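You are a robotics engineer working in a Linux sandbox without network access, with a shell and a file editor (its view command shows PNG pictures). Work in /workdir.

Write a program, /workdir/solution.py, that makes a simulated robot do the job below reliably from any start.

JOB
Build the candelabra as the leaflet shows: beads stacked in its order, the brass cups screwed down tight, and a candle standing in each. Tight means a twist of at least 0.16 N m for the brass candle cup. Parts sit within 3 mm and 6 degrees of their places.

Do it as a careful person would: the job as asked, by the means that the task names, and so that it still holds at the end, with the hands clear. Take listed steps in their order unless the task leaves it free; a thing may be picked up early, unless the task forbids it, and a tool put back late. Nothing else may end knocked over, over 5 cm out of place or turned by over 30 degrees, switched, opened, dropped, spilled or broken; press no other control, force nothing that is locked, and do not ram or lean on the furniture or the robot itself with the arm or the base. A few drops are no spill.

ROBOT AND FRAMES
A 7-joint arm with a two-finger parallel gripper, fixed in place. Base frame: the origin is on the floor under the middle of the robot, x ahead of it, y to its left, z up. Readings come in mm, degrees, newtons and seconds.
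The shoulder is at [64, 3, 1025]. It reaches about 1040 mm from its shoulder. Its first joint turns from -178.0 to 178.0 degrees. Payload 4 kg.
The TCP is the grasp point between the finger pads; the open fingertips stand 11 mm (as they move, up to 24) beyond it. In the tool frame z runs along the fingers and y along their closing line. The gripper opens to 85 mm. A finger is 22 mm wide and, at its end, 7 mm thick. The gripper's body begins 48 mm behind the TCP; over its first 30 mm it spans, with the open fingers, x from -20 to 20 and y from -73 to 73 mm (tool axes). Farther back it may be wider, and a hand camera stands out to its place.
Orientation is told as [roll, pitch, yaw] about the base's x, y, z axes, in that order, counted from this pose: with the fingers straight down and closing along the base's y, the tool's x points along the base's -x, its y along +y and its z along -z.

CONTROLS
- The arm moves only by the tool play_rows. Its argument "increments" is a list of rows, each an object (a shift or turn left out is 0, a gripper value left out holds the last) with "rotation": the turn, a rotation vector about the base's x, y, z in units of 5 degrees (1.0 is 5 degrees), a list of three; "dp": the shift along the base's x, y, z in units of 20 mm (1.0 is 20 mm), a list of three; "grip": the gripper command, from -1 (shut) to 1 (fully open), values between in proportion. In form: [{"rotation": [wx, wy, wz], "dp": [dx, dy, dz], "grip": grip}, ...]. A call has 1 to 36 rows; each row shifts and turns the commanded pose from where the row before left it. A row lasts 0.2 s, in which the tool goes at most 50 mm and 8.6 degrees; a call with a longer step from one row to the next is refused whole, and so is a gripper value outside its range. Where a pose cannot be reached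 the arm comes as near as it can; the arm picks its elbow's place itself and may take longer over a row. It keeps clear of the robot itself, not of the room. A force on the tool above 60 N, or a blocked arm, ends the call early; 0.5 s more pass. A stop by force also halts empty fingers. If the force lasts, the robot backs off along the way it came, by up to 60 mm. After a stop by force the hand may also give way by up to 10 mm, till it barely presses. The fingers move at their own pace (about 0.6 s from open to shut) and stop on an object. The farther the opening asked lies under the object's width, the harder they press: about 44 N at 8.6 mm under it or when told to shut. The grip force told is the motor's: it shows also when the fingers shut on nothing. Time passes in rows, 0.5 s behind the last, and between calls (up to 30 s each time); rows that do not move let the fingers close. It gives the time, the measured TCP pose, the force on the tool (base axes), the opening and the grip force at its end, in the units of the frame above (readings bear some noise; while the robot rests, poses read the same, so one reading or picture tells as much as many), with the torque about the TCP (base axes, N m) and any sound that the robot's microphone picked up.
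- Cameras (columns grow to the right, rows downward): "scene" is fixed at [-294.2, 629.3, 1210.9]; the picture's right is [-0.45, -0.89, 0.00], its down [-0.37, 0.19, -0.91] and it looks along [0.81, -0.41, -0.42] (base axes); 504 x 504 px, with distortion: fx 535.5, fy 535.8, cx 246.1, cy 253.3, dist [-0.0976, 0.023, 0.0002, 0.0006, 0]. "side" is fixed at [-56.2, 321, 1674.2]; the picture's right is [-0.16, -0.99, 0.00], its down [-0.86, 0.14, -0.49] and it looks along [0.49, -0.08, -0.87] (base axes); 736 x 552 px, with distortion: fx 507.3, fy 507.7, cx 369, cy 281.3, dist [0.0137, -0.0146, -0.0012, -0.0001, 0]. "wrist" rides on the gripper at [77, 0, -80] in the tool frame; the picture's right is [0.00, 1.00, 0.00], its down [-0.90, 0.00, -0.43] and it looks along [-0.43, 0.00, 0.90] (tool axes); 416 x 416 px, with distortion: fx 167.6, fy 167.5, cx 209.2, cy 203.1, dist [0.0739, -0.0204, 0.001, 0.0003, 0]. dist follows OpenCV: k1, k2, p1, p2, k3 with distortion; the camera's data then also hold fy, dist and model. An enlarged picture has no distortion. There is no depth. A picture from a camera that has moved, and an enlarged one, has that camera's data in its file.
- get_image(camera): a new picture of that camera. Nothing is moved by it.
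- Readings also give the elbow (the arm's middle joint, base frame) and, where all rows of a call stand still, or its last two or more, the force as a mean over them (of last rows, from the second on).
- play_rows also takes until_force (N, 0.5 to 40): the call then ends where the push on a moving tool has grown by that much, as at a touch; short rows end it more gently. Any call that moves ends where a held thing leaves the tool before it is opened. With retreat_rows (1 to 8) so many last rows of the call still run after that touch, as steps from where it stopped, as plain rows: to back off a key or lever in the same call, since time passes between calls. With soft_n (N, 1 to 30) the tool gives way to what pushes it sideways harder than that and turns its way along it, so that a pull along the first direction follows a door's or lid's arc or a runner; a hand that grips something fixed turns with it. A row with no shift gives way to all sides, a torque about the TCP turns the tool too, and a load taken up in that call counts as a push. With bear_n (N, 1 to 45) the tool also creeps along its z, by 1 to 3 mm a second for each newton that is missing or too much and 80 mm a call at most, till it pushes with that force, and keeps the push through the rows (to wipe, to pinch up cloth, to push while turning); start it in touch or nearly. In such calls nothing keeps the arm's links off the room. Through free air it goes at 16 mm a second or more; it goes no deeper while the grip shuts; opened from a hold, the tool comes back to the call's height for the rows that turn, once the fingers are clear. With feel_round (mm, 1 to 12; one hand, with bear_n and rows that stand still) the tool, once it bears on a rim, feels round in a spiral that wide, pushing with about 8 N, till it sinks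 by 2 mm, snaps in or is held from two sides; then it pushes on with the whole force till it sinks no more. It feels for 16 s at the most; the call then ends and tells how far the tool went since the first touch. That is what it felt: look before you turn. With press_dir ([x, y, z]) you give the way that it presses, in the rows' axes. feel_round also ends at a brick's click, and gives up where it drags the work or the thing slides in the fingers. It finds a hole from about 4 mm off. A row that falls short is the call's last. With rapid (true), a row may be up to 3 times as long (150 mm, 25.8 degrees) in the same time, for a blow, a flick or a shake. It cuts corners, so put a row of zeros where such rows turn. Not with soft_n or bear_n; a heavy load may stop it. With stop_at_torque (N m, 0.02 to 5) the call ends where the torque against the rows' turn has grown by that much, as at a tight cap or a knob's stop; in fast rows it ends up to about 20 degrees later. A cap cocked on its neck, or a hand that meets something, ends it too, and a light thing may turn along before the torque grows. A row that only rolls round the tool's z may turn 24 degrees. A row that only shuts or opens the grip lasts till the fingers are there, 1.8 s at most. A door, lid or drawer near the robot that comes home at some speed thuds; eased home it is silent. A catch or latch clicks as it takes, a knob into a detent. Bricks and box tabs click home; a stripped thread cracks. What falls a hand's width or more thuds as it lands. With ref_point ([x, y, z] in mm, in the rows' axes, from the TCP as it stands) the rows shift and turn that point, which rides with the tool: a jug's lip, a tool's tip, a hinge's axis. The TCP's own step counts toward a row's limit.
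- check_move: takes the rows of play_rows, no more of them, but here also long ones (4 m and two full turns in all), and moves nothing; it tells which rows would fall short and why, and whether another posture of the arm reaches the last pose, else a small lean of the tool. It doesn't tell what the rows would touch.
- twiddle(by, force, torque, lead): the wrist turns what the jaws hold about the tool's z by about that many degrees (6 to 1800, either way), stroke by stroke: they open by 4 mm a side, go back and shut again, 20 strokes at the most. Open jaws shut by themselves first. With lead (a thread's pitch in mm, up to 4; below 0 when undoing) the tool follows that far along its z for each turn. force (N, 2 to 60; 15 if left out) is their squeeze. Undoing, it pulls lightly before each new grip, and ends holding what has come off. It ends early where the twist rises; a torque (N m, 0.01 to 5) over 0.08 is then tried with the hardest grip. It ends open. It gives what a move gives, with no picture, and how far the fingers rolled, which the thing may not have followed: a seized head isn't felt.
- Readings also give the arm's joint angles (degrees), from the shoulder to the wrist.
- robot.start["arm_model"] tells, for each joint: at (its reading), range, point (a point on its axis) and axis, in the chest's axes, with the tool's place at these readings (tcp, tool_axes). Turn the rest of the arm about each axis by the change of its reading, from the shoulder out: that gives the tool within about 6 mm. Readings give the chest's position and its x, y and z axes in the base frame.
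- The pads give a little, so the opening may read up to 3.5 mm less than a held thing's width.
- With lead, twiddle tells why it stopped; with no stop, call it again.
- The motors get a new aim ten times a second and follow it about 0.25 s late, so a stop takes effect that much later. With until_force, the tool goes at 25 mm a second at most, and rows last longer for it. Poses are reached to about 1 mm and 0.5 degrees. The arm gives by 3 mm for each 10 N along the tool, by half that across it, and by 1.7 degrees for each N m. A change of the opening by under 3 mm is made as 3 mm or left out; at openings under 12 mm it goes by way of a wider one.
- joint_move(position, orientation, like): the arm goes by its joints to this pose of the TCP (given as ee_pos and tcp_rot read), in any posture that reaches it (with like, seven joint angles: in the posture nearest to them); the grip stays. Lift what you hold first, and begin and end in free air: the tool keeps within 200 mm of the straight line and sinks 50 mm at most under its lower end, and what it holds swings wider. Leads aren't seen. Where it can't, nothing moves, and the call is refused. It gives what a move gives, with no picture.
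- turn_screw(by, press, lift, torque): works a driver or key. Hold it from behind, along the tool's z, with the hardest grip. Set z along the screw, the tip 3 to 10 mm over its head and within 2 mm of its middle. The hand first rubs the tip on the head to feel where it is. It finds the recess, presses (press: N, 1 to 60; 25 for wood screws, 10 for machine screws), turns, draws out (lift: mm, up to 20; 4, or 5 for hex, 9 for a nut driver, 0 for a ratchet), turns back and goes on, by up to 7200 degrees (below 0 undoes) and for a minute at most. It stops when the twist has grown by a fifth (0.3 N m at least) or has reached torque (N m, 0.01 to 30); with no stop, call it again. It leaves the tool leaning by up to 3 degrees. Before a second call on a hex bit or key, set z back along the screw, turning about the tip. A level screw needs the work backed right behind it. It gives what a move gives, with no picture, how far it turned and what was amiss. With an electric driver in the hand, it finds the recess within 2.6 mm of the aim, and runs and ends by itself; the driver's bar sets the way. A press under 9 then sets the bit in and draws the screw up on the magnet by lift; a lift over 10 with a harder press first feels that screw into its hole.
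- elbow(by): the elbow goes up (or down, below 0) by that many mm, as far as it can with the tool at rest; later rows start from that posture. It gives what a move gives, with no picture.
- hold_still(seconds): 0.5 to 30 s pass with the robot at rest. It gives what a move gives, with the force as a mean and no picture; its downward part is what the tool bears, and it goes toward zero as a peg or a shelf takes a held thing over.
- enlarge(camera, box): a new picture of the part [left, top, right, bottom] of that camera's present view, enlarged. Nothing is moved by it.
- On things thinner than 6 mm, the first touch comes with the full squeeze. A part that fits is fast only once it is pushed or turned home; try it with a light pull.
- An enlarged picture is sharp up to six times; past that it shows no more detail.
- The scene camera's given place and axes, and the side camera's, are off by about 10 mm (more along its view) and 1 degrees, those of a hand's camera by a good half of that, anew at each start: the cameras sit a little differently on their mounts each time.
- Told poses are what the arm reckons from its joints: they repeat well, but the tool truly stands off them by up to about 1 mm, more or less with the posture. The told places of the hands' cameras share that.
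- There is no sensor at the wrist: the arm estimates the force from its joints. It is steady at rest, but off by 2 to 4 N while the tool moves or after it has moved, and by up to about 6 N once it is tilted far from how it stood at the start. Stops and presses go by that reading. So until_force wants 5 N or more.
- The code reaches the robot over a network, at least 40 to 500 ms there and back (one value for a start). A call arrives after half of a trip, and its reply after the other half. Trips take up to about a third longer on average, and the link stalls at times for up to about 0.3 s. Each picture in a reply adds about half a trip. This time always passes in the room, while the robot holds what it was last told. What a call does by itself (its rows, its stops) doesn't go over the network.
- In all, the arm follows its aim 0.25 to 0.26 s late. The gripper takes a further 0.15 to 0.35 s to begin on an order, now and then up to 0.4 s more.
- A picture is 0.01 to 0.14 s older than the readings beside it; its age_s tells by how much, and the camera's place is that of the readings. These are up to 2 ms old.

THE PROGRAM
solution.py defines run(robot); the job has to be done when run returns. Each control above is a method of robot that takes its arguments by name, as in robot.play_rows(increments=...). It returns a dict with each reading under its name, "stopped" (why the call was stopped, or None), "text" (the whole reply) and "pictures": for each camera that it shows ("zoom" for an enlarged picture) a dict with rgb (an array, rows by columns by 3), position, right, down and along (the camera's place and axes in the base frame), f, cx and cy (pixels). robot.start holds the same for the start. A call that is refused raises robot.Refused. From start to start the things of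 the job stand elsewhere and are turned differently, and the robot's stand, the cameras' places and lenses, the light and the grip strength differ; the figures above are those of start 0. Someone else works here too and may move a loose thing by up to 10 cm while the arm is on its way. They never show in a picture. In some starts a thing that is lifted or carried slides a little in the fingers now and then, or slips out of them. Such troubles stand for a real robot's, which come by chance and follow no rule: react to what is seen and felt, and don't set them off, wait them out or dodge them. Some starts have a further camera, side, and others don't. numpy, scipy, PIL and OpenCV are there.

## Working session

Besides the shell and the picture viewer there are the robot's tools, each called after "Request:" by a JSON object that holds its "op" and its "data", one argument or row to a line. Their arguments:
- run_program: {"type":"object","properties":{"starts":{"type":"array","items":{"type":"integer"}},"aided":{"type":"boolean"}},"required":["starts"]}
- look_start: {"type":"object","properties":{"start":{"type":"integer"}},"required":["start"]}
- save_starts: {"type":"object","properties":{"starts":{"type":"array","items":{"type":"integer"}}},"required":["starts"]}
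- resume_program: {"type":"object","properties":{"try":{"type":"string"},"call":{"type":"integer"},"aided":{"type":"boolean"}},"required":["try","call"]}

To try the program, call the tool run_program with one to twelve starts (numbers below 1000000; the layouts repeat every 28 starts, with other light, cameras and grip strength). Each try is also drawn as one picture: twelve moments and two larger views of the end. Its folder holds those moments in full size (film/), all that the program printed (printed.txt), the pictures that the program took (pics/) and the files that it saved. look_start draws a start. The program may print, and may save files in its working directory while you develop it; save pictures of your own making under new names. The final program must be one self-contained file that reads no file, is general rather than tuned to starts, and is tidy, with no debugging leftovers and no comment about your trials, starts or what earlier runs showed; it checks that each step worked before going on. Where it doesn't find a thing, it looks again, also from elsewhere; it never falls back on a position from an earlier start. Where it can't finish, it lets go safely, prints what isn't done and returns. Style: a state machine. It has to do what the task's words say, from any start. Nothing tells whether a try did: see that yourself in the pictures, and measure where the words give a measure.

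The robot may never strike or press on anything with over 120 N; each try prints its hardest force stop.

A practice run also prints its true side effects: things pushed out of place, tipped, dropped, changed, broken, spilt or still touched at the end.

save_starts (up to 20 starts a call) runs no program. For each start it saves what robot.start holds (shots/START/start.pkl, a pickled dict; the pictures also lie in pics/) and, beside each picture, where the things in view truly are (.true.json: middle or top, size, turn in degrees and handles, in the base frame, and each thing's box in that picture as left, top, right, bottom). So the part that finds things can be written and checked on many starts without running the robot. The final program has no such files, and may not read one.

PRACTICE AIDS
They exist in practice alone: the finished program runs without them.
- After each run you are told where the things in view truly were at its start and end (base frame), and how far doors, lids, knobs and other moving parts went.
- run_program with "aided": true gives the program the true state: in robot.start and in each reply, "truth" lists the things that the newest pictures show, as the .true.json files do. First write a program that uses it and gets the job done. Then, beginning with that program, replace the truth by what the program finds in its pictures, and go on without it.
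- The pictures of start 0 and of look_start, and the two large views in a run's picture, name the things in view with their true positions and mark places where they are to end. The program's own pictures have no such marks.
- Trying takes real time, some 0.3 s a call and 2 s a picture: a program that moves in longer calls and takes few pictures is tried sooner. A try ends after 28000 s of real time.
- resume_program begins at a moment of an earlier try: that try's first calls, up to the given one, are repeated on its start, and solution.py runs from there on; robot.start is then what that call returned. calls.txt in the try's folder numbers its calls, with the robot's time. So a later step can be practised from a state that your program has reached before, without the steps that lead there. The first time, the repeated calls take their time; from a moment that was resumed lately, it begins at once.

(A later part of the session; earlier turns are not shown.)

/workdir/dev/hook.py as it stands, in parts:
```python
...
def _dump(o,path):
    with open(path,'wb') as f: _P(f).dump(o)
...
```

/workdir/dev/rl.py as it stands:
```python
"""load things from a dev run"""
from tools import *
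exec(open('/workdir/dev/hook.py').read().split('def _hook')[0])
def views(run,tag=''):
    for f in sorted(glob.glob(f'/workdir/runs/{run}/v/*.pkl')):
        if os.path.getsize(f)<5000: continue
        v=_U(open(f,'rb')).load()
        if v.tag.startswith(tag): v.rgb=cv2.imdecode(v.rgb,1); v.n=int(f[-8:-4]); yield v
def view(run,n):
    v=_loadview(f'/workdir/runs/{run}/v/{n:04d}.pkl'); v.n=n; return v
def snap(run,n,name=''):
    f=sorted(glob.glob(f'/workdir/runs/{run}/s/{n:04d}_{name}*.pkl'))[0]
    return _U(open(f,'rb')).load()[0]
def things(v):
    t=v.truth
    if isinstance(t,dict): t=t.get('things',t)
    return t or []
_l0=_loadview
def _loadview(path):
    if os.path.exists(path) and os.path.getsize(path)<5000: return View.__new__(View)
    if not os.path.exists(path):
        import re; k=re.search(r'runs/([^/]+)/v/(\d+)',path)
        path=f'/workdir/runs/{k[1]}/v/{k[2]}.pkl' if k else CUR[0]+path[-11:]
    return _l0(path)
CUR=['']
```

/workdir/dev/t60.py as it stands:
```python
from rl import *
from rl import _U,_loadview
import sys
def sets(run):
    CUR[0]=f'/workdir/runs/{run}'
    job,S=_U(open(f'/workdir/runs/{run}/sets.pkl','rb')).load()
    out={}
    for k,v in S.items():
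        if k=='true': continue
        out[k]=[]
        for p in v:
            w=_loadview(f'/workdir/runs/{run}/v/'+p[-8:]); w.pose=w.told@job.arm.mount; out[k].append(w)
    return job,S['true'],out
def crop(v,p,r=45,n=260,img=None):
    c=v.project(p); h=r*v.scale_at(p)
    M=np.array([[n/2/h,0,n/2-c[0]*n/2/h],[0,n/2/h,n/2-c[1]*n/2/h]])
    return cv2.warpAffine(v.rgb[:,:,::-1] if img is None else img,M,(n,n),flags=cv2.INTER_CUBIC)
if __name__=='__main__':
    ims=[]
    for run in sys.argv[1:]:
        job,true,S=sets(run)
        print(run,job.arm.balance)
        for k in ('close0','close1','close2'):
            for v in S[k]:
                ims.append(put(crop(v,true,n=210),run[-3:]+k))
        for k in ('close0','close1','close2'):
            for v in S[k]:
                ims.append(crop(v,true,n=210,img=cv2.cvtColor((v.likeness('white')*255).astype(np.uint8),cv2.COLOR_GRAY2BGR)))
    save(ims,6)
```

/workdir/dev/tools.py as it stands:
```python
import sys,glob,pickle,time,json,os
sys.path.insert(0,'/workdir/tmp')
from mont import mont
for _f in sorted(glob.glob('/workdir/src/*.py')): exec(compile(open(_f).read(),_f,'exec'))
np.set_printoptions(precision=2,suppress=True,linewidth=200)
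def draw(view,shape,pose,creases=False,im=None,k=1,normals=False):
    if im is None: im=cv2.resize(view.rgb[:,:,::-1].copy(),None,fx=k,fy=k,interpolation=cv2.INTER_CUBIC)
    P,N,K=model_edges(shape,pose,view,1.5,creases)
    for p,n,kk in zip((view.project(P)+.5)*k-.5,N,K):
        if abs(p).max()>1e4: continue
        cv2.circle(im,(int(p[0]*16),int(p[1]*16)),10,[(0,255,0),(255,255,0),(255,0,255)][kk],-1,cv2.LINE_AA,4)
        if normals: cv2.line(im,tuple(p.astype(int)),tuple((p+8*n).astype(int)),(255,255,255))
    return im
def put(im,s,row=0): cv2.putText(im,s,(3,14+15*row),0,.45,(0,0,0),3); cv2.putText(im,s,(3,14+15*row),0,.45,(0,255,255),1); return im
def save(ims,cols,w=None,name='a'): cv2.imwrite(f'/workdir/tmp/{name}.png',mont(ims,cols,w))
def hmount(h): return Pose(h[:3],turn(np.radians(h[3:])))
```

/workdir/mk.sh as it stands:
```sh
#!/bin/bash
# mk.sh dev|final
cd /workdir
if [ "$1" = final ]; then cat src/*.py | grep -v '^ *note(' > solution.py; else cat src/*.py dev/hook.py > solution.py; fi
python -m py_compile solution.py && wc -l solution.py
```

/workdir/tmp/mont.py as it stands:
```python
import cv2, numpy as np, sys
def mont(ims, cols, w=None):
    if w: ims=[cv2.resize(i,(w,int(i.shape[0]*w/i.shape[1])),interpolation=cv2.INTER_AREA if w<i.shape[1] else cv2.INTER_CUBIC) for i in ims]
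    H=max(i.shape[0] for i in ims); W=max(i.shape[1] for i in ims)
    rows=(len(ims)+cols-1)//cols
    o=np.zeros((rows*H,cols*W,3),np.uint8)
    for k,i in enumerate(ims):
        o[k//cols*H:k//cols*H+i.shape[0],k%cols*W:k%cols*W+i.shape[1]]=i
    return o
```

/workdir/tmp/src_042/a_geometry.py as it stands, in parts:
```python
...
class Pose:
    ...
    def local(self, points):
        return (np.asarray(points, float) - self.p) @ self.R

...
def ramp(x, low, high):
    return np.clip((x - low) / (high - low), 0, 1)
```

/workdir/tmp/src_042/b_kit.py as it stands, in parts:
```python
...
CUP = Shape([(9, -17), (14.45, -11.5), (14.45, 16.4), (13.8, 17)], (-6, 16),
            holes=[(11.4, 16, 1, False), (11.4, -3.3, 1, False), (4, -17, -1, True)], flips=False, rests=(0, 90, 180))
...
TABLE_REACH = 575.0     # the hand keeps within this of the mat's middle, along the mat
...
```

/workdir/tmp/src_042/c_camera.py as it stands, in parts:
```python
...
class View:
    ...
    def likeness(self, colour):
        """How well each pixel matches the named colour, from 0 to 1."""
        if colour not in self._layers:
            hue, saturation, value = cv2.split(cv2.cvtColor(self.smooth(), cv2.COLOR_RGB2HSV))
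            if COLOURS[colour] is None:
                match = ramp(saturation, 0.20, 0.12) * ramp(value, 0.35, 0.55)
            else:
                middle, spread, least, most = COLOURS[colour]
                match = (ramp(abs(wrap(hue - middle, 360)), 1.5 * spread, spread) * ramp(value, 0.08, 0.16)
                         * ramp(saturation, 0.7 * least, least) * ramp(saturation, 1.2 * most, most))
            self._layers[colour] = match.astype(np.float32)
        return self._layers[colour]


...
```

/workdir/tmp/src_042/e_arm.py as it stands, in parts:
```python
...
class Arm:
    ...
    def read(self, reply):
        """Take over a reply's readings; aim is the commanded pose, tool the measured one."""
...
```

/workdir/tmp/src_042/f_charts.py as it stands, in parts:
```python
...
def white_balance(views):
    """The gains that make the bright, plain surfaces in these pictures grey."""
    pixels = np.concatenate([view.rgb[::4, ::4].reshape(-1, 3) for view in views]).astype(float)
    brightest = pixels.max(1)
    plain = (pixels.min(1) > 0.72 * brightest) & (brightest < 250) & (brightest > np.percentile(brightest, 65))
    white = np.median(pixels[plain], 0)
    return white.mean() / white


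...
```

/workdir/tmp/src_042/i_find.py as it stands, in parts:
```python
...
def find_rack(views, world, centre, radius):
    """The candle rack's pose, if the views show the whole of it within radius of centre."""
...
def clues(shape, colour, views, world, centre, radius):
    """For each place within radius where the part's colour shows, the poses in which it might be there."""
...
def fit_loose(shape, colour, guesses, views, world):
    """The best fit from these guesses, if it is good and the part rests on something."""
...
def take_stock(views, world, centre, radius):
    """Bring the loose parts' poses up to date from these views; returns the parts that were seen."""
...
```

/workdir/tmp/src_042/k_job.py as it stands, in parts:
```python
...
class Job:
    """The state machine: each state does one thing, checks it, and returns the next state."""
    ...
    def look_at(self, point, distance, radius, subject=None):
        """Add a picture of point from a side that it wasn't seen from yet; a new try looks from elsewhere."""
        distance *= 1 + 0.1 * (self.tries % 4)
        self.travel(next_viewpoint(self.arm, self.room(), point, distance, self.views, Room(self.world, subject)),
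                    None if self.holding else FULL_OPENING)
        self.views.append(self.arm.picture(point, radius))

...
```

```bash
cd /workdir; python - <<'E'
import re
p='src/f_charts.py'; s=open(p).read()
s=s.replace('"""The gains that make the bright, plain surfaces in these pictures grey."""','"""The gains that give the bright, plain surfaces in these pictures the same light grey in any light."""')
s=s.replace('''    white = np.median(pixels[plain], 0)
    return white.mean() / white
''','''    return 0.8 * 255 / np.median(pixels[plain], 0)
''')
open(p,'w').write(s)
p='src/c_camera.py'; s=open(p).read()
s=s.replace("ramp(value, 0.35, 0.55)","ramp(value, 0.31, 0.48)")
open(p,'w').write(s)
E
cat runs/042_start181/printed.txt; wc -l runs/042_start181/calls.txt; head -5 runs/042_start181/calls.txt; ls runs/042_start181/film; ls runs/042_start181/pics | wc -l
```

```text
done: teal cone on the short rod
done: purple hexagon on the tall rod
done: red cone on the medium rod
done: yellow ball on the short rod
done: pink ball on the tall rod
done: yellow cube on the medium rod
done: red disc on the short rod
done: green cube on the tall rod
pick, blue disc on the medium rod: the jaws closed to 0.0 mm
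look, blue disc on the medium rod: it has been moved
done: blue disc on the medium rod
carry, orange disc on the tall rod: stopped in row 5: the held thing left the tool; the commanded pose is now the measured one
done: orange disc on the tall rod
done: white hexagon on the medium rod
done: blue ball on the tall rod
done: cup on the short rod
look, cup on the medium rod: it isn't where it was
look, cup on the medium rod: it isn't where it was
look, cup on the medium rod: it isn't where it was
haul, cup on the medium rod: the hand can't get at it
haul, cup on the medium rod: the hand can't get at it
haul, cup on the medium rod: the hand can't get at it
haul, cup on the medium rod: the hand can't get at it
look, cup on the medium rod: it isn't where it was
haul, cup on the medium rod: the hand can't get at it
haul, cup on the medium rod: the hand can't get at it
haul, cup on the medium rod: the hand can't get at it
haul, cup on the medium rod: the hand can't get at it
look, cup on the medium rod: it isn't where it was
look, cup on the medium rod: it isn't where it was
look, cup on the medium rod: it isn't where it was
done: cup on the medium rod
done: cup on the tall rod
done: candle on the short rod
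done: candle on the medium rod
done: candle on the tall rod
The candelabra is built.
1076 runs/042_start181/calls.txt
1 1.4 s play_rows
2 8.3 s joint_move
3 8.4 s get_image
4 11.3 s joint_move
5 11.5 s get_image
00_0s.png
01_51s.png
02_116s.png
03_193s.png
04_310s.png
05_436s.png
06_678s.png
07_888s.png
08_1104s.png
09_1367s.png
10_1597s.png
11_1934s.png
434
```

View /workdir/runs/042_start181/film.png

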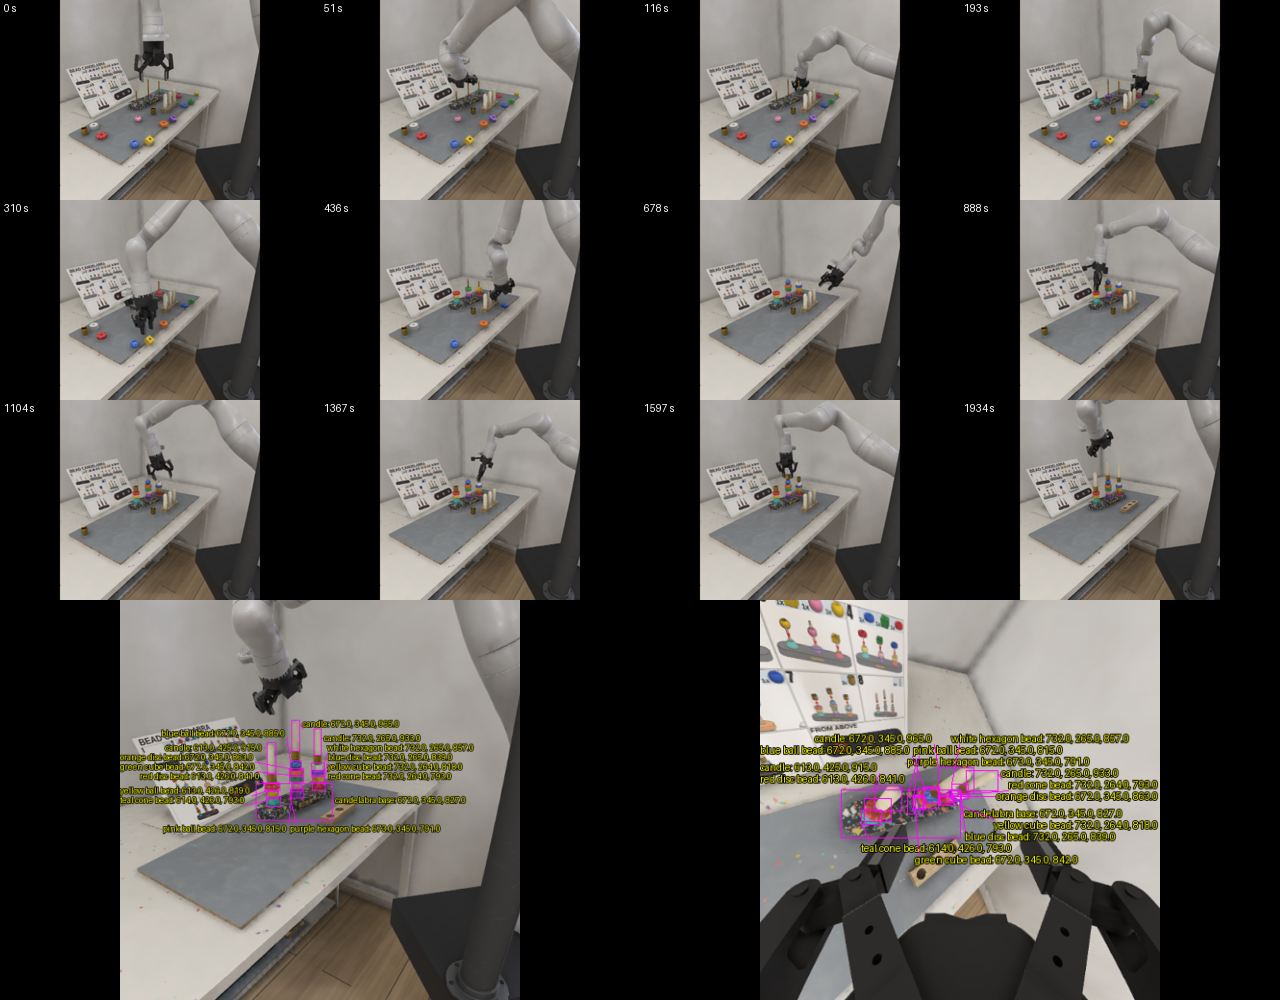

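```bash
cd /workdir; awk '$2>930 && $2<1260' runs/042_start181/calls.txt | awk '{printf "%s:%s:%s ", $1,int($2),substr($4,1,3)}' ; echo; cd dev; python - <<'E' 2>&1 | tail
from tools import *
calls={int(l.split()[0]):float(l.split()[1]) for l in open('/workdir/runs/042_start181/calls.txt')}
fs=sorted(glob.glob('/workdir/runs/042_start181/pics/*.png'),key=lambda f:int(os.path.basename(f).split('_')[0]))
print([os.path.basename(f) for f in fs[-60:]][:5], len(fs))
E
```

```text
491:930:pla 492:931:pla 493:932:pla 494:933:pla 495:934:pla 496:935:pla 497:936:pla 498:937:pla 499:938:pla 500:939:pla 501:940:pla 502:941:pla 503:942:pla 504:943:pla 505:943:pla 506:945:pla 507:946:pla 508:948:pla 509:949:pla 510:950:pla 511:951:pla 512:952:pla 513:953:pla 514:954:pla 515:956:pla 516:957:pla 517:957:pla 518:958:pla 519:959:pla 520:960:pla 521:961:pla 522:962:pla 523:963:pla 524:964:pla 525:965:pla 526:966:pla 527:967:pla 528:967:pla 529:968:pla 530:969:pla 531:970:pla 532:971:pla 533:972:enl 534:983:pla 535:983:enl 536:986:elb 537:988:pla 538:988:enl 539:993:pla 540:993:enl 541:997:pla 542:997:enl 543:1002:pla 544:1002:enl 545:1005:pla 546:1005:enl 547:1007:pla 548:1007:enl 549:1010:pla 550:1010:enl 551:1012:pla 552:1013:enl 553:1018:pla 554:1019:enl 555:1023:elb 556:1025:pla 557:1025:enl 558:1028:pla 559:1028:enl 560:1034:pla 561:1034:enl 562:1038:pla 563:1038:enl 564:1051:pla 565:1051:enl 566:1055:pla 567:1055:enl 568:1069:pla 569:1069:enl 570:1074:pla 571:1074:enl 572:1087:pla 573:1087:enl 574:1091:pla 575:1091:enl 576:1104:pla 577:1104:enl 578:1108:pla 579:1108:enl 580:1114:pla 581:1114:enl 582:1118:pla 583:1118:enl 584:1123:pla 585:1123:enl 586:1127:pla 587:1127:enl 588:1136:pla 589:1136:enl 590:1140:pla 591:1141:enl 592:1153:pla 593:1153:enl 594:1157:pla 595:1157:enl 596:1170:pla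 597:1170:enl 598:1174:pla 599:1174:enl 600:1188:pla 601:1188:enl 602:1192:pla 603:1192:enl 604:1198:pla 605:1198:enl 606:1202:pla 607:1202:enl 608:1206:pla 609:1206:enl 610:1212:pla 611:1213:enl 612:1218:pla 613:1218:enl 614:1221:elb 615:1224:pla 616:1224:enl 617:1229:pla 618:1230:enl 619:1232:pla 620:1232:enl 621:1234:elb 622:1236:pla 623:1236:enl 624:1239:pla 625:1239:enl 626:1244:pla 627:1244:enl 628:1244:get 629:1246:pla 630:1246:enl 631:1246:get 632:1248:pla 633:1248:enl 634:1249:get 635:1250:pla 636:1250:enl 637:1251:get 638:1253:pla 639:1253:enl 640:1253:get 641:1256:pla 642:1256:enl 643:1256:get 644:1258:pla 645:1258:enl 646:1259:get 
['653_zoom.png', '655_zoom.png', '657_zoom.png', '659_zoom.png', '661_zoom.png'] 217
```

```bash
cd /workdir/dev; python - <<'E' 2>&1 | tail
from tools import *
ims=[]
for n in [535,538,540,542,544,546,548,550,552,554,557,559,561,563,565,567,569,571,577,579]:
    f=f'/workdir/runs/042_start181/pics/{n}_zoom.png'
    if os.path.exists(f): ims.append(put(cv2.resize(cv2.imread(f),(280,280)),str(n)))
save(ims,5)
E
```

```text
Traceback (most recent call last):
  File "<stdin>", line 6, in <module>
  File "/workdir/dev/tools.py", line 15, in save
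    def save(ims,cols,w=None,name='a'): cv2.imwrite(f'/workdir/tmp/{name}.png',mont(ims,cols,w))
                                                                               ~~~~^^^^^^^^^^^^
  File "/workdir/tmp/mont.py", line 4, in mont
    H=max(i.shape[0] for i in ims); W=max(i.shape[1] for i in ims)
ValueError: max() iterable argument is empty
```

View /workdir/tmp/a.png

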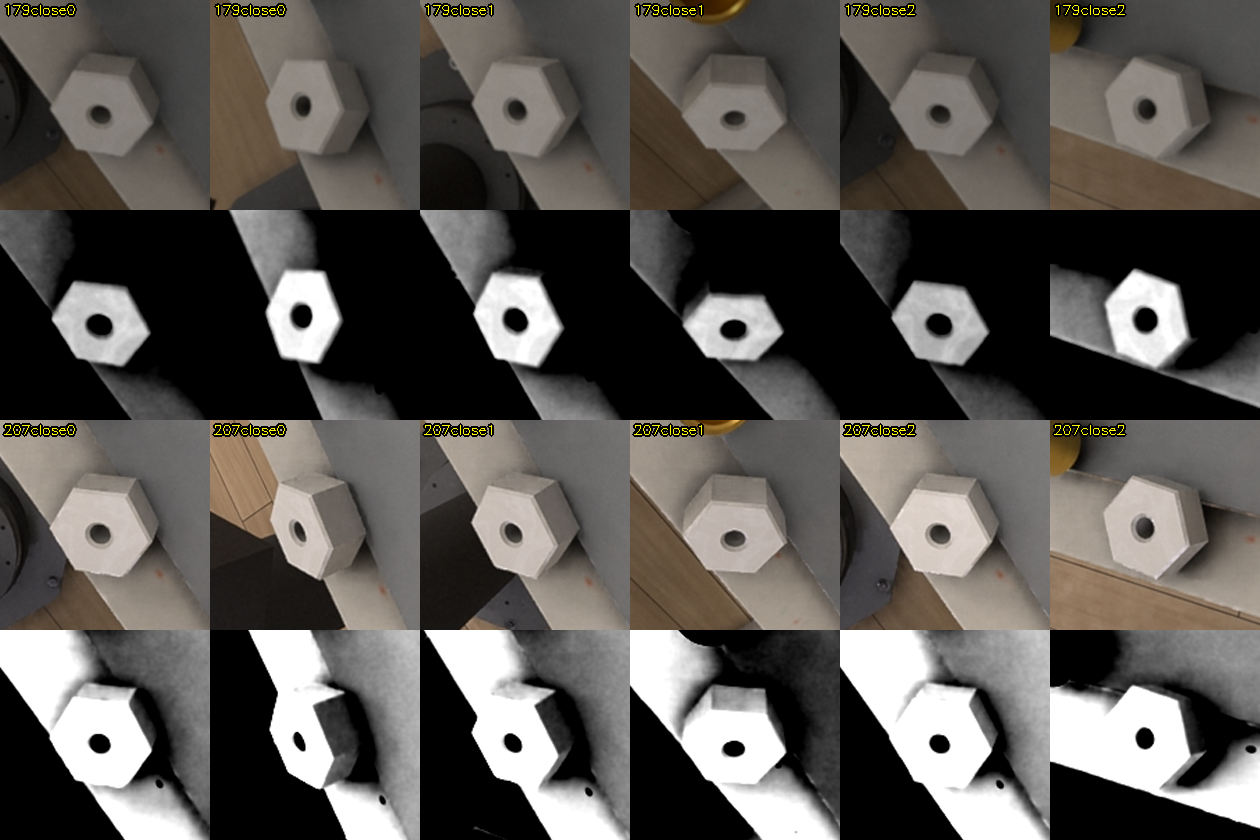

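```bash
cd /workdir; ls runs/042_start181/pics/*.png | xargs -n1 basename | sort -n | sed 's/.png//; s/_zoom/z/; s/_wrist/w/' | tr '\n' ' '
```

```text
000_scene 000_side 000w 004w 006w 009w 011z 014z 016z 019z 020w 022z 023w 025z 026w 029z 030w 032z 033w 035z 036w 039z 040w 043z 045z 048z 052z 056z 059z 062z 064z 067z 075z 076z 084z 087z 089z 092z 099z 100z 108z 111z 113z 115z 122z 123z 124z 132z 135z 137z 138z 140z 147z 148z 156z 158z 161z 164z 171z 172z 180z 182z 184z 187z 193z 194z 195z 203z 205z 208z 211z 218z 219z 226z 229z 232z 234z 240z 241z 249z 251z 253z 257z 264z 266z 269z 272z 274z 280z 281z 289z 291z 293z 297z 304z 306z 309z 311z 314z 316z 317z 319z 325z 326z 327z 335z 337z 339z 341z 348z 349z 350z 357z 359z 361z 362z 366z 372z 373z 380z 382z 386z 388z 394z 395z 583z 585z 589z 591z 593z 595z 597z 599z 601z 603z 605z 608z 610z 612z 615z 617z 619z 621z 623z 625z 627z 630z 632z 634z 636z 638z 640z 642z 644z 646z 648z 651z 653z 655z 657z 659z 661z 663z 665z 667z 670z 672z 674z 678z 680z 682z 683w 685z 686w 688z 689w 691z 692w 694z 695w 697z 698w 700z 701w 703z 705z 707z 713z 714z 715z 831z 833z 835z 838z 845z 846z 1073z 1075z 1077z 1079z 1085z 1086z 1093z 1096z 1098z 1100z 1106z 1107z 1114z 1116z 1118z 1120z 1126z 1127z 1134z 1136z 1137z 
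```

```bash
cd /workdir/dev; python - <<'E' 2>&1 | tail
from tools import *
ims=[]
for n in [583,585,589,591,593,595,597,599,601,603,605,608,610,612,615,617,619,621,623,625]:
    f=f'/workdir/runs/042_start181/pics/{n}_zoom.png'
    if os.path.exists(f): ims.append(put(cv2.resize(cv2.imread(f),(280,280)),str(n)))
save(ims,5)
E
```

```text
(no output)
```

View /workdir/tmp/a.png

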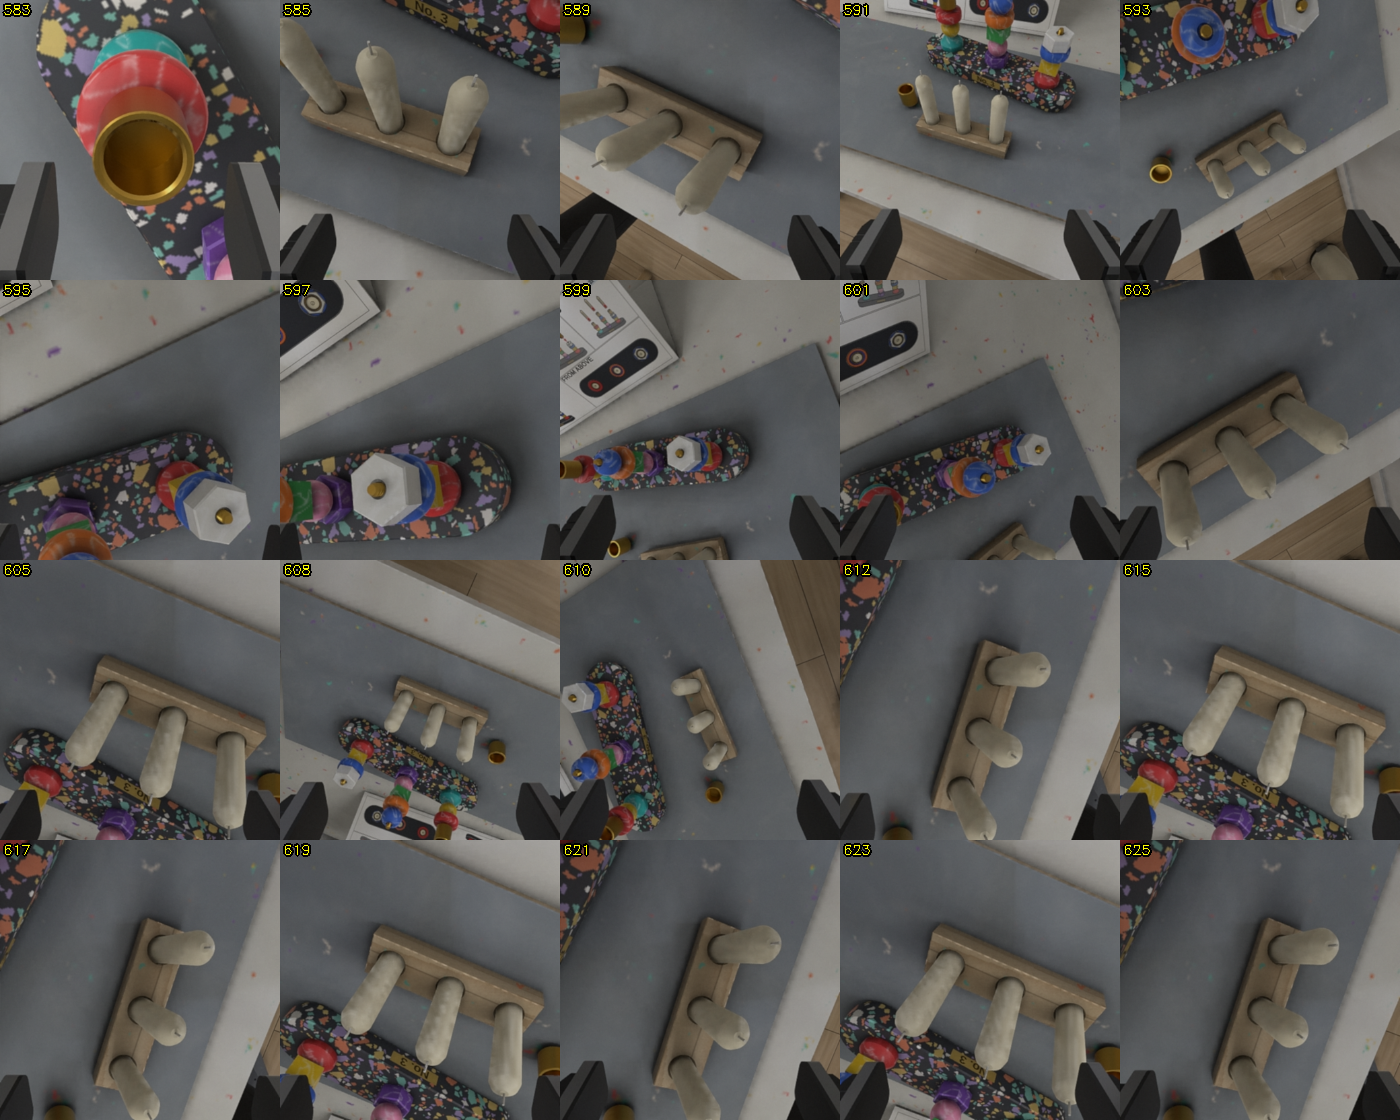

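```bash
cd /workdir; cat > dev/extra.py <<'E'
def choose(self):
    W=self.world
    ts=[x for x in (lambda t:t.get('things',t) if isinstance(t,dict) else t or [])(self.arm.robot.start.get('truth')) if x.get('name','')=='candle']
    true=np.mean([x['centre'] for x in ts],0)*[1,1,0]+[0,0,766]
    def show(tag): print(tag,'rack',W.rack and W.rack.p.round(),'cups',[(p.pose and p.pose.p.round().tolist(),round(float(p.trust),2)) for p in W.parts if p.name=='cup'],'parts',sum(p.pose is not None for p in W.parts))
    show('survey')
    sets={'true':true,'scan0':[v._id for v in self.views]}
    for k in range(3):
        self.tries=k; self.views=[]; at=true+W.mat.R[:,0]*28*(k-1)
        for _ in range(2): self.look_at(at,215,125)
        sets[f'close{k}']=[v._id for v in self.views]
        take_stock(self.views,self.world,at,115); show('close')
    self.tries=0; self.views=[]
    for _ in range(2): self.look_at(true,340,230)
    sets['wide']=[v._id for v in self.views]
    take_stock(self.views,self.world,true,220); show('wide')
    _dump((self,sets),'sets.pkl')
    self.steps.clear()
    return None
Job.choose=choose
E
./mk.sh dev
```

```text
2325 solution.py
```

Request:
{"op": "run_program", "data": {
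  "starts": [181,179,66,101],
  "aided": true
}}

```text
start 181: the program ran to its end; ended at 154 s after 66 calls; force stops 0; side effects: none; picture: runs/044_start181/film.png
truly, at the start (base frame, mm): candelabra base middle [672.0, 345.0, 827.0], turned -53.0 degrees; teal cone bead middle [868.0, 239.0, 761.0], turned 22.0 degrees; yellow ball bead middle [746.0, -20.0, 756.0], turned -30.0 degrees; red disc bead middle [310.0, 602.0, 757.0], turned 173.0 degrees; purple hexagon bead middle [406.0, 251.0, 758.0], turned 12.0 degrees; pink ball bead middle [427.0, 430.0, 763.0], turned 31.0 degrees; green cube bead middle [605.0, 74.0, 762.0], turned 41.0 degrees; orange disc bead middle [364.0, 308.0, 757.0], turned 150.0 degrees; blue ball bead middle [218.0, 461.0, 763.0], turned -150.0 degrees; red cone bead middle [726.0, 125.0, 761.0], turned 15.0 degrees; yellow cube bead middle [236.0, 397.0, 757.0], turned -132.0 degrees; blue disc bead middle [561.0, 137.0, 757.0], turned -4.0 degrees; white hexagon bead middle [398.0, 649.0, 759.0], turned 177.0 degrees; candle middle [520.0, 267.0, 805.0], turned -43.0 degrees; candle middle [560.0, 229.0, 805.0], turned -43.0 degrees; candle middle [601.0, 192.0, 805.0], turned -43.0 degrees
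truly, at the end (base frame, mm): candelabra base middle [672.0, 345.0, 827.0], turned -53.0 degrees; teal cone bead middle [868.0, 239.0, 761.0], turned 22.0 degrees; yellow ball bead middle [746.0, -20.0, 756.0], turned -30.0 degrees; red disc bead middle [310.0, 602.0, 757.0], turned 173.0 degrees; purple hexagon bead middle [406.0, 251.0, 758.0], turned 12.0 degrees; pink ball bead middle [427.0, 430.0, 763.0], turned 31.0 degrees; green cube bead middle [605.0, 74.0, 762.0], turned 41.0 degrees; orange disc bead middle [364.0, 308.0, 757.0], turned 150.0 degrees; blue ball bead middle [218.0, 461.0, 763.0], turned -150.0 degrees; red cone bead middle [726.0, 125.0, 761.0], turned 15.0 degrees; yellow cube bead middle [236.0, 397.0, 757.0], turned -132.0 degrees; blue disc bead middle [561.0, 137.0, 757.0], turned -4.0 degrees; white hexagon bead middle [398.0, 649.0, 759.0], turned 177.0 degrees; candle middle [520.0, 267.0, 805.0], turned -43.0 degrees; candle middle [560.0, 229.0, 805.0], turned -43.0 degrees; candle middle [601.0, 192.0, 805.0], turned -43.0 degrees
survey rack [561. 227. 769.] cups [([659.0, 186.0, 766.0], 0.76), ([346.0, 681.0, 766.0], 0.75), ([496.0, 340.0, 766.0], 0.7)] parts 18
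close rack [561. 227. 769.] cups [([659.0, 186.0, 766.0], 0.76), ([346.0, 681.0, 766.0], 0.75), ([496.0, 341.0, 765.0], 0.82)] parts 18
close rack [561. 227. 769.] cups [([659.0, 186.0, 766.0], 0.91), ([346.0, 681.0, 766.0], 0.75), ([496.0, 341.0, 765.0], 0.82)] parts 18
close rack [561. 227. 769.] cups [([659.0, 186.0, 765.0], 0.72), ([346.0, 681.0, 766.0], 0.75), ([496.0, 341.0, 765.0], 0.82)] parts 18
wide rack [561. 227. 769.] cups [([660.0, 187.0, 766.0], 0.75), ([346.0, 681.0, 766.0], 0.75), ([497.0, 340.0, 766.0], 0.53)] parts 18
The candelabra is built.
t 153.5 calls 66 cpu 54

start 179: the program ran to its end; ended at 152 s after 68 calls; force stops 0; side effects: none; picture: runs/044_start179/film.png
truly, at the start (base frame, mm): candelabra base middle [572.0, 347.0, 827.0], turned 149.0 degrees; teal cone bead middle [666.0, 65.0, 761.0], turned 48.0 degrees; yellow ball bead middle [678.0, 136.0, 763.0], turned -50.0 degrees; red disc bead middle [115.0, 467.0, 757.0], turned -123.0 degrees; purple hexagon bead middle [421.0, 309.0, 759.0], turned 38.0 degrees; pink ball bead middle [373.0, 512.0, 763.0], turned -56.0 degrees; green cube bead middle [797.0, 187.0, 762.0], turned -169.0 degrees; orange disc bead middle [242.0, 642.0, 757.0], turned 99.0 degrees; blue ball bead middle [472.0, 562.0, 763.0], turned 8.0 degrees; red cone bead middle [387.0, 159.0, 759.0], turned -169.0 degrees; yellow cube bead middle [111.0, 576.0, 758.0], turned 43.0 degrees; blue disc bead middle [653.0, -19.0, 757.0], turned 160.0 degrees; white hexagon bead middle [249.0, 286.0, 755.0], turned -140.0 degrees; candle middle [437.0, 240.0, 805.0], turned -45.0 degrees; candle middle [476.0, 202.0, 805.0], turned -45.0 degrees; candle middle [515.0, 163.0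, 805.0], turned -45.0 degrees
truly, at the end (base frame, mm): candelabra base middle [572.0, 347.0, 827.0], turned 149.0 degrees; teal cone bead middle [666.0, 65.0, 761.0], turned 48.0 degrees; yellow ball bead middle [678.0, 136.0, 763.0], turned -50.0 degrees; red disc bead middle [115.0, 467.0, 757.0], turned -123.0 degrees; purple hexagon bead middle [421.0, 309.0, 759.0], turned 38.0 degrees; pink ball bead middle [373.0, 512.0, 763.0], turned -56.0 degrees; green cube bead middle [797.0, 187.0, 762.0], turned -169.0 degrees; orange disc bead middle [242.0, 642.0, 757.0], turned 99.0 degrees; blue ball bead middle [472.0, 562.0, 763.0], turned 8.0 degrees; red cone bead middle [387.0, 159.0, 759.0], turned -169.0 degrees; yellow cube bead middle [111.0, 576.0, 758.0], turned 43.0 degrees; blue disc bead middle [653.0, -19.0, 757.0], turned 160.0 degrees; white hexagon bead middle [249.0, 286.0, 755.0], turned -140.0 degrees; candle middle [437.0, 240.0, 805.0], turned -45.0 degrees; candle middle [476.0, 202.0, 805.0], turned -45.0 degrees; candle middle [515.0, 163.0, 805.0], turned -45.0 degrees
survey rack [478. 202. 769.] cups [([396.0, 367.0, 766.0], 0.7), ([263.0, 488.0, 766.0], 0.63), ([220.0, 348.0, 765.0], 0.47)] parts 18
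close rack [478. 202. 769.] cups [([396.0, 367.0, 766.0], 0.7), ([263.0, 488.0, 766.0], 0.63), ([220.0, 348.0, 765.0], 0.47)] parts 18
close rack [478. 202. 769.] cups [([396.0, 367.0, 766.0], 0.7), ([263.0, 488.0, 766.0], 0.63), ([220.0, 348.0, 765.0], 0.47)] parts 18
close rack [478. 202. 769.] cups [([396.0, 367.0, 766.0], 0.7), ([263.0, 488.0, 766.0], 0.63), ([220.0, 348.0, 765.0], 0.47)] parts 18
wide rack [478. 202. 769.] cups [([397.0, 367.0, 765.0], 0.85), ([263.0, 488.0, 766.0], 0.63), ([220.0, 348.0, 765.0], 0.47)] parts 18
The candelabra is built.
t 151.7 calls 68 cpu 57

start 66: the program ran to its end; ended at 153 s after 67 calls; force stops 0; side effects: none; picture: runs/044_start66/film.png
truly, at the start (base frame, mm): candelabra base middle [601.0, 315.0, 827.0], turned -59.0 degrees; teal cone bead middle [497.0, 234.0, 761.0], turned -14.0 degrees; yellow ball bead middle [773.0, 155.0, 763.0], turned -29.0 degrees; red disc bead middle [337.0, 434.0, 757.0], turned -118.0 degrees; purple hexagon bead middle [715.0, 18.0, 759.0], turned 3.0 degrees; pink ball bead middle [132.0, 342.0, 754.0], turned 53.0 degrees; green cube bead middle [573.0, -80.0, 762.0], turned 170.0 degrees; orange disc bead middle [267.0, 651.0, 757.0], turned -43.0 degrees; blue ball bead middle [298.0, 271.0, 763.0], turned -141.0 degrees; red cone bead middle [590.0, 85.0, 761.0], turned -75.0 degrees; yellow cube bead middle [212.0, 541.0, 762.0], turned -6.0 degrees; blue disc bead middle [440.0, 85.0, 757.0], turned 52.0 degrees; white hexagon bead middle [149.0, 531.0, 759.0], turned -135.0 degrees; candle middle [437.0, 207.0, 805.0], turned -49.0 degrees; candle middle [473.0, 165.0, 805.0], turned -49.0 degrees; candle middle [509.0, 124.0, 805.0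], turned -49.0 degrees
truly, at the end (base frame, mm): candelabra base middle [601.0, 315.0, 827.0], turned -59.0 degrees; teal cone bead middle [497.0, 234.0, 761.0], turned -14.0 degrees; yellow ball bead middle [773.0, 155.0, 763.0], turned -29.0 degrees; red disc bead middle [337.0, 434.0, 757.0], turned -118.0 degrees; purple hexagon bead middle [715.0, 18.0, 759.0], turned 3.0 degrees; pink ball bead middle [132.0, 342.0, 754.0], turned 53.0 degrees; green cube bead middle [573.0, -80.0, 762.0], turned 170.0 degrees; orange disc bead middle [267.0, 651.0, 757.0], turned -43.0 degrees; blue ball bead middle [298.0, 271.0, 763.0], turned -141.0 degrees; red cone bead middle [590.0, 85.0, 761.0], turned -75.0 degrees; yellow cube bead middle [212.0, 541.0, 762.0], turned -6.0 degrees; blue disc bead middle [440.0, 85.0, 757.0], turned 52.0 degrees; white hexagon bead middle [149.0, 531.0, 759.0], turned -135.0 degrees; candle middle [437.0, 207.0, 805.0], turned -49.0 degrees; candle middle [473.0, 165.0, 805.0], turned -49.0 degrees; candle middle [509.0, 124.0, 805.0], turned -49.0 degrees
survey rack [473. 165. 769.] cups [([392.0, 554.0, 765.0], 0.77), ([158.0, 428.0, 765.0], 0.65), ([335.0, 135.0, 754.0], 0.94)] parts 18
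close rack [473. 165. 769.] cups [([392.0, 554.0, 765.0], 0.77), ([158.0, 428.0, 765.0], 0.65), ([335.0, 135.0, 754.0], 0.94)] parts 18
close rack [473. 165. 769.] cups [([392.0, 554.0, 765.0], 0.77), ([158.0, 428.0, 765.0], 0.65), ([335.0, 135.0, 754.0], 0.94)] parts 18
close rack [473. 165. 769.] cups [([392.0, 554.0, 765.0], 0.77), ([158.0, 428.0, 765.0], 0.65), ([335.0, 135.0, 754.0], 0.94)] parts 18
wide rack [473. 165. 769.] cups [([392.0, 554.0, 765.0], 0.77), ([158.0, 428.0, 765.0], 0.65), ([336.0, 136.0, 755.0], 0.77)] parts 18
The candelabra is built.
t 152.5 calls 67 cpu 64

start 101: the program ran to its end; ended at 144 s after 68 calls; force stops 0; side effects: none; picture: runs/044_start101/film.png
truly, at the start (base frame, mm): candelabra base middle [545.0, 456.0, 827.0], turned 101.0 degrees; teal cone bead middle [748.0, 280.0, 761.0], turned -19.0 degrees; yellow ball bead middle [606.0, 218.0, 763.0], turned -129.0 degrees; red disc bead middle [421.0, 307.0, 757.0], turned 136.0 degrees; purple hexagon bead middle [664.0, 193.0, 759.0], turned -36.0 degrees; pink ball bead middle [176.0, 616.0, 763.0], turned -102.0 degrees; green cube bead middle [504.0, 144.0, 762.0], turned 54.0 degrees; orange disc bead middle [269.0, 464.0, 757.0], turned -87.0 degrees; blue ball bead middle [327.0, 605.0, 763.0], turned 145.0 degrees; red cone bead middle [579.0, 24.0, 759.0], turned 27.0 degrees; yellow cube bead middle [267.0, 375.0, 762.0], turned 19.0 degrees; blue disc bead middle [434.0, 171.0, 756.0], turned -152.0 degrees; white hexagon bead middle [225.0, 535.0, 759.0], turned 47.0 degrees; candle middle [463.0, 266.0, 805.0], turned -44.0 degrees; candle middle [502.0, 228.0, 805.0], turned -44.0 degrees; candle middle [542.0, 189.0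, 805.0], turned -44.0 degrees
truly, at the end (base frame, mm): candelabra base middle [545.0, 456.0, 827.0], turned 101.0 degrees; teal cone bead middle [748.0, 280.0, 761.0], turned -19.0 degrees; yellow ball bead middle [606.0, 218.0, 763.0], turned -129.0 degrees; red disc bead middle [421.0, 307.0, 757.0], turned 136.0 degrees; purple hexagon bead middle [664.0, 193.0, 759.0], turned -36.0 degrees; pink ball bead middle [176.0, 616.0, 763.0], turned -102.0 degrees; green cube bead middle [504.0, 144.0, 762.0], turned 54.0 degrees; orange disc bead middle [269.0, 464.0, 757.0], turned -87.0 degrees; blue ball bead middle [327.0, 605.0, 763.0], turned 145.0 degrees; red cone bead middle [579.0, 24.0, 759.0], turned 27.0 degrees; yellow cube bead middle [267.0, 375.0, 762.0], turned 19.0 degrees; blue disc bead middle [434.0, 171.0, 756.0], turned -152.0 degrees; white hexagon bead middle [225.0, 535.0, 759.0], turned 47.0 degrees; candle middle [463.0, 266.0, 805.0], turned -44.0 degrees; candle middle [502.0, 228.0, 805.0], turned -44.0 degrees; candle middle [542.0, 189.0, 805.0], turned -44.0 degrees
survey rack [504. 227. 769.] cups [([352.0, 700.0, 766.0], 0.69), ([618.0, 134.0, 766.0], 0.75), ([328.0, 507.0, 766.0], 0.73)] parts 18
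close rack [504. 227. 769.] cups [([352.0, 700.0, 766.0], 0.69), ([525.0, 202.0, 763.0], 0.71), ([328.0, 507.0, 766.0], 0.73)] parts 18
close rack [504. 227. 769.] cups [([352.0, 700.0, 766.0], 0.69), ([525.0, 202.0, 763.0], 0.71), ([328.0, 507.0, 766.0], 0.73)] parts 18
close rack [504. 227. 769.] cups [([352.0, 700.0, 766.0], 0.69), ([525.0, 202.0, 763.0], 0.71), ([328.0, 507.0, 766.0], 0.73)] parts 18
wide rack [390. 185. 769.] cups [([352.0, 700.0, 766.0], 0.69), ([619.0, 134.0, 766.0], 0.68), ([328.0, 507.0, 766.0], 0.73)] parts 18
The candelabra is built.
t 143.9 calls 68 cpu 63
```

```bash
cd /workdir/dev; cat > t63.py <<'E'
from t60 import *
import builtins; builtins.note=lambda *a:0
ims=[]
for run in sys.argv[1:]:
    job,true,S=sets(run); W=job.world
    W.rack=find_rack(S['scan0'],W,W.mat.p,TABLE_REACH)
    print(run,'rack in mat',W.mat.local(W.rack.p))
    for k,vs in S.items():
        c,r=(W.mat.p,TABLE_REACH) if 'scan' in k else (true+W.mat.R[:,0]*28*(int(k[-1])-1),115) if 'close' in k else (true,220)
        rk=find_rack(vs,W,c,r)
        fits=[f for f in (fit_loose(CUP,'gold',g,vs,W) for g in clues(CUP,'gold',vs,W,c,r)) if f]
        print(' ',k,'rack',rk and W.mat.local(rk.p).round(),[(W.rack.local(f.pose.p).round().tolist(),round(float(f.support),2),round(f.score)) for f in fits])
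        if run.endswith('101') and k in('close0','wide'):
            for v in vs:
                im=v.rgb[:,:,::-1].copy()
                for f in fits: draw(v,CUP,f.pose,im=im)
                ims.append(cv2.resize(im,(330,330)))
                for col in ('gold','brass','wood'): ims.append(put(cv2.resize(cv2.cvtColor((v.likeness(col)*255).astype(np.uint8),cv2.COLOR_GRAY2BGR),(330,330)),col))
save(ims,4)
E
python t63.py 044_start101 044_start181 044_start179 044_start66 2>&1 | tail -40
```

```text
044_start101 rack in mat [111. -86.  20.]
  scan0 rack [111. -86.  20.] [([-269.0, -59.0, -5.0], 0.6, 16), ([80.0, 65.0, -7.0], 0.52, 30), ([-439.0, 232.0, -3.0], 0.69, 43), ([147.0, 14.0, -2.0], 0.75, 42), ([-322.0, 78.0, -3.0], 0.73, 37), ([343.0, -126.0, -16.0], 0.44, 12)]
  close0 rack None [([33.0, -3.0, -6.0], 0.71, 3)]
  close1 rack None [([40.0, 6.0, -6.0], 0.4, 0)]
  close2 rack None [([28.0, 6.0, -6.0], 0.58, 4)]
  wide rack [  59. -195.   20.] [([82.0, 67.0, -6.0], 0.57, 10), ([147.0, 14.0, -3.0], 0.68, 33), ([-66.0, -2.0, -5.0], 0.64, 4)]
044_start181 rack in mat [111. -85.  20.]
  scan0 rack [111. -85.  20.] [([-466.0, 188.0, -3.0], 0.75, 38), ([-124.0, 39.0, -3.0], 0.7, 34), ([99.0, 36.0, -2.0], 0.76, 39)]
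  close0 rack None [([-125.0, 39.0, -4.0], 0.82, 48), ([29.0, 8.0, -6.0], 0.65, 5)]
  close1 rack None [([100.0, 37.0, -3.0], 0.91, 36), ([23.0, 8.0, -6.0], 0.52, 3)]
  close2 rack None [([100.0, 36.0, -4.0], 0.72, 39), ([32.0, -1.0, -5.0], 0.54, 3)]
  wide rack None [([99.0, 37.0, -3.0], 0.75, 37), ([-124.0, 39.0, -3.0], 0.53, 21)]
044_start179 rack in mat [109. -84.  20.]
  scan0 rack [109. -84.  20.] [([191.0, 93.0, -4.0], 0.58, 32), ([-284.0, -76.0, -2.0], 0.54, 22), ([-172.0, 60.0, -3.0], 0.7, 33), ([-352.0, 54.0, -3.0], 0.63, 26), ([267.0, -139.0, -16.0], 0.47, 16), ([60.0, -4.0, -6.0], 0.5, 2)]
  close0 rack None [([37.0, 5.0, -6.0], 0.82, 3), ([-26.0, 5.0, -6.0], 0.85, 3)]
  close1 rack None [([33.0, 6.0, -6.0], 0.47, 1), ([-27.0, 9.0, -6.0], 0.42, 3), ([-55.0, 9.0, -6.0], 0.47, 5)]
  close2 rack None [([35.0, 0.0, -6.0], 0.57, 2)]
  wide rack None [([186.0, 91.0, -3.0], 0.69, 40), ([-172.0, 61.0, -4.0], 0.85, 49), ([-16.0, -0.0, -4.0], 0.64, 3), ([-66.0, -3.0, -4.0], 0.41, 2)]
044_start66 rack in mat [109. -85.  20.]
  scan0 rack [109. -85.  20.] [([-453.0, 50.0, -3.0], 0.71, 26), ([204.0, 219.0, -5.0], 0.64, 40), ([-67.0, -124.0, -15.0], 0.94, 38), ([-347.0, 193.0, -4.0], 0.77, 46), ([-405.0, -67.0, -3.0], 0.65, 39), ([363.0, -131.0, -16.0], 0.46, 17)]
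  close0 rack None [([31.0, 0.0, -5.0], 0.47, 3), ([-31.0, 6.0, -6.0], 0.95, 8)]
  close1 rack None [([59.0, 10.0, -6.0], 0.51, 4), ([10.0, 10.0, -6.0], 0.57, 8)]
  close2 rack None []
  wide rack None [([-67.0, -123.0, -13.0], 0.77, 51), ([58.0, 8.0, -6.0], 0.53, 4), ([27.0, 8.0, -5.0], 0.54, 4)]
```

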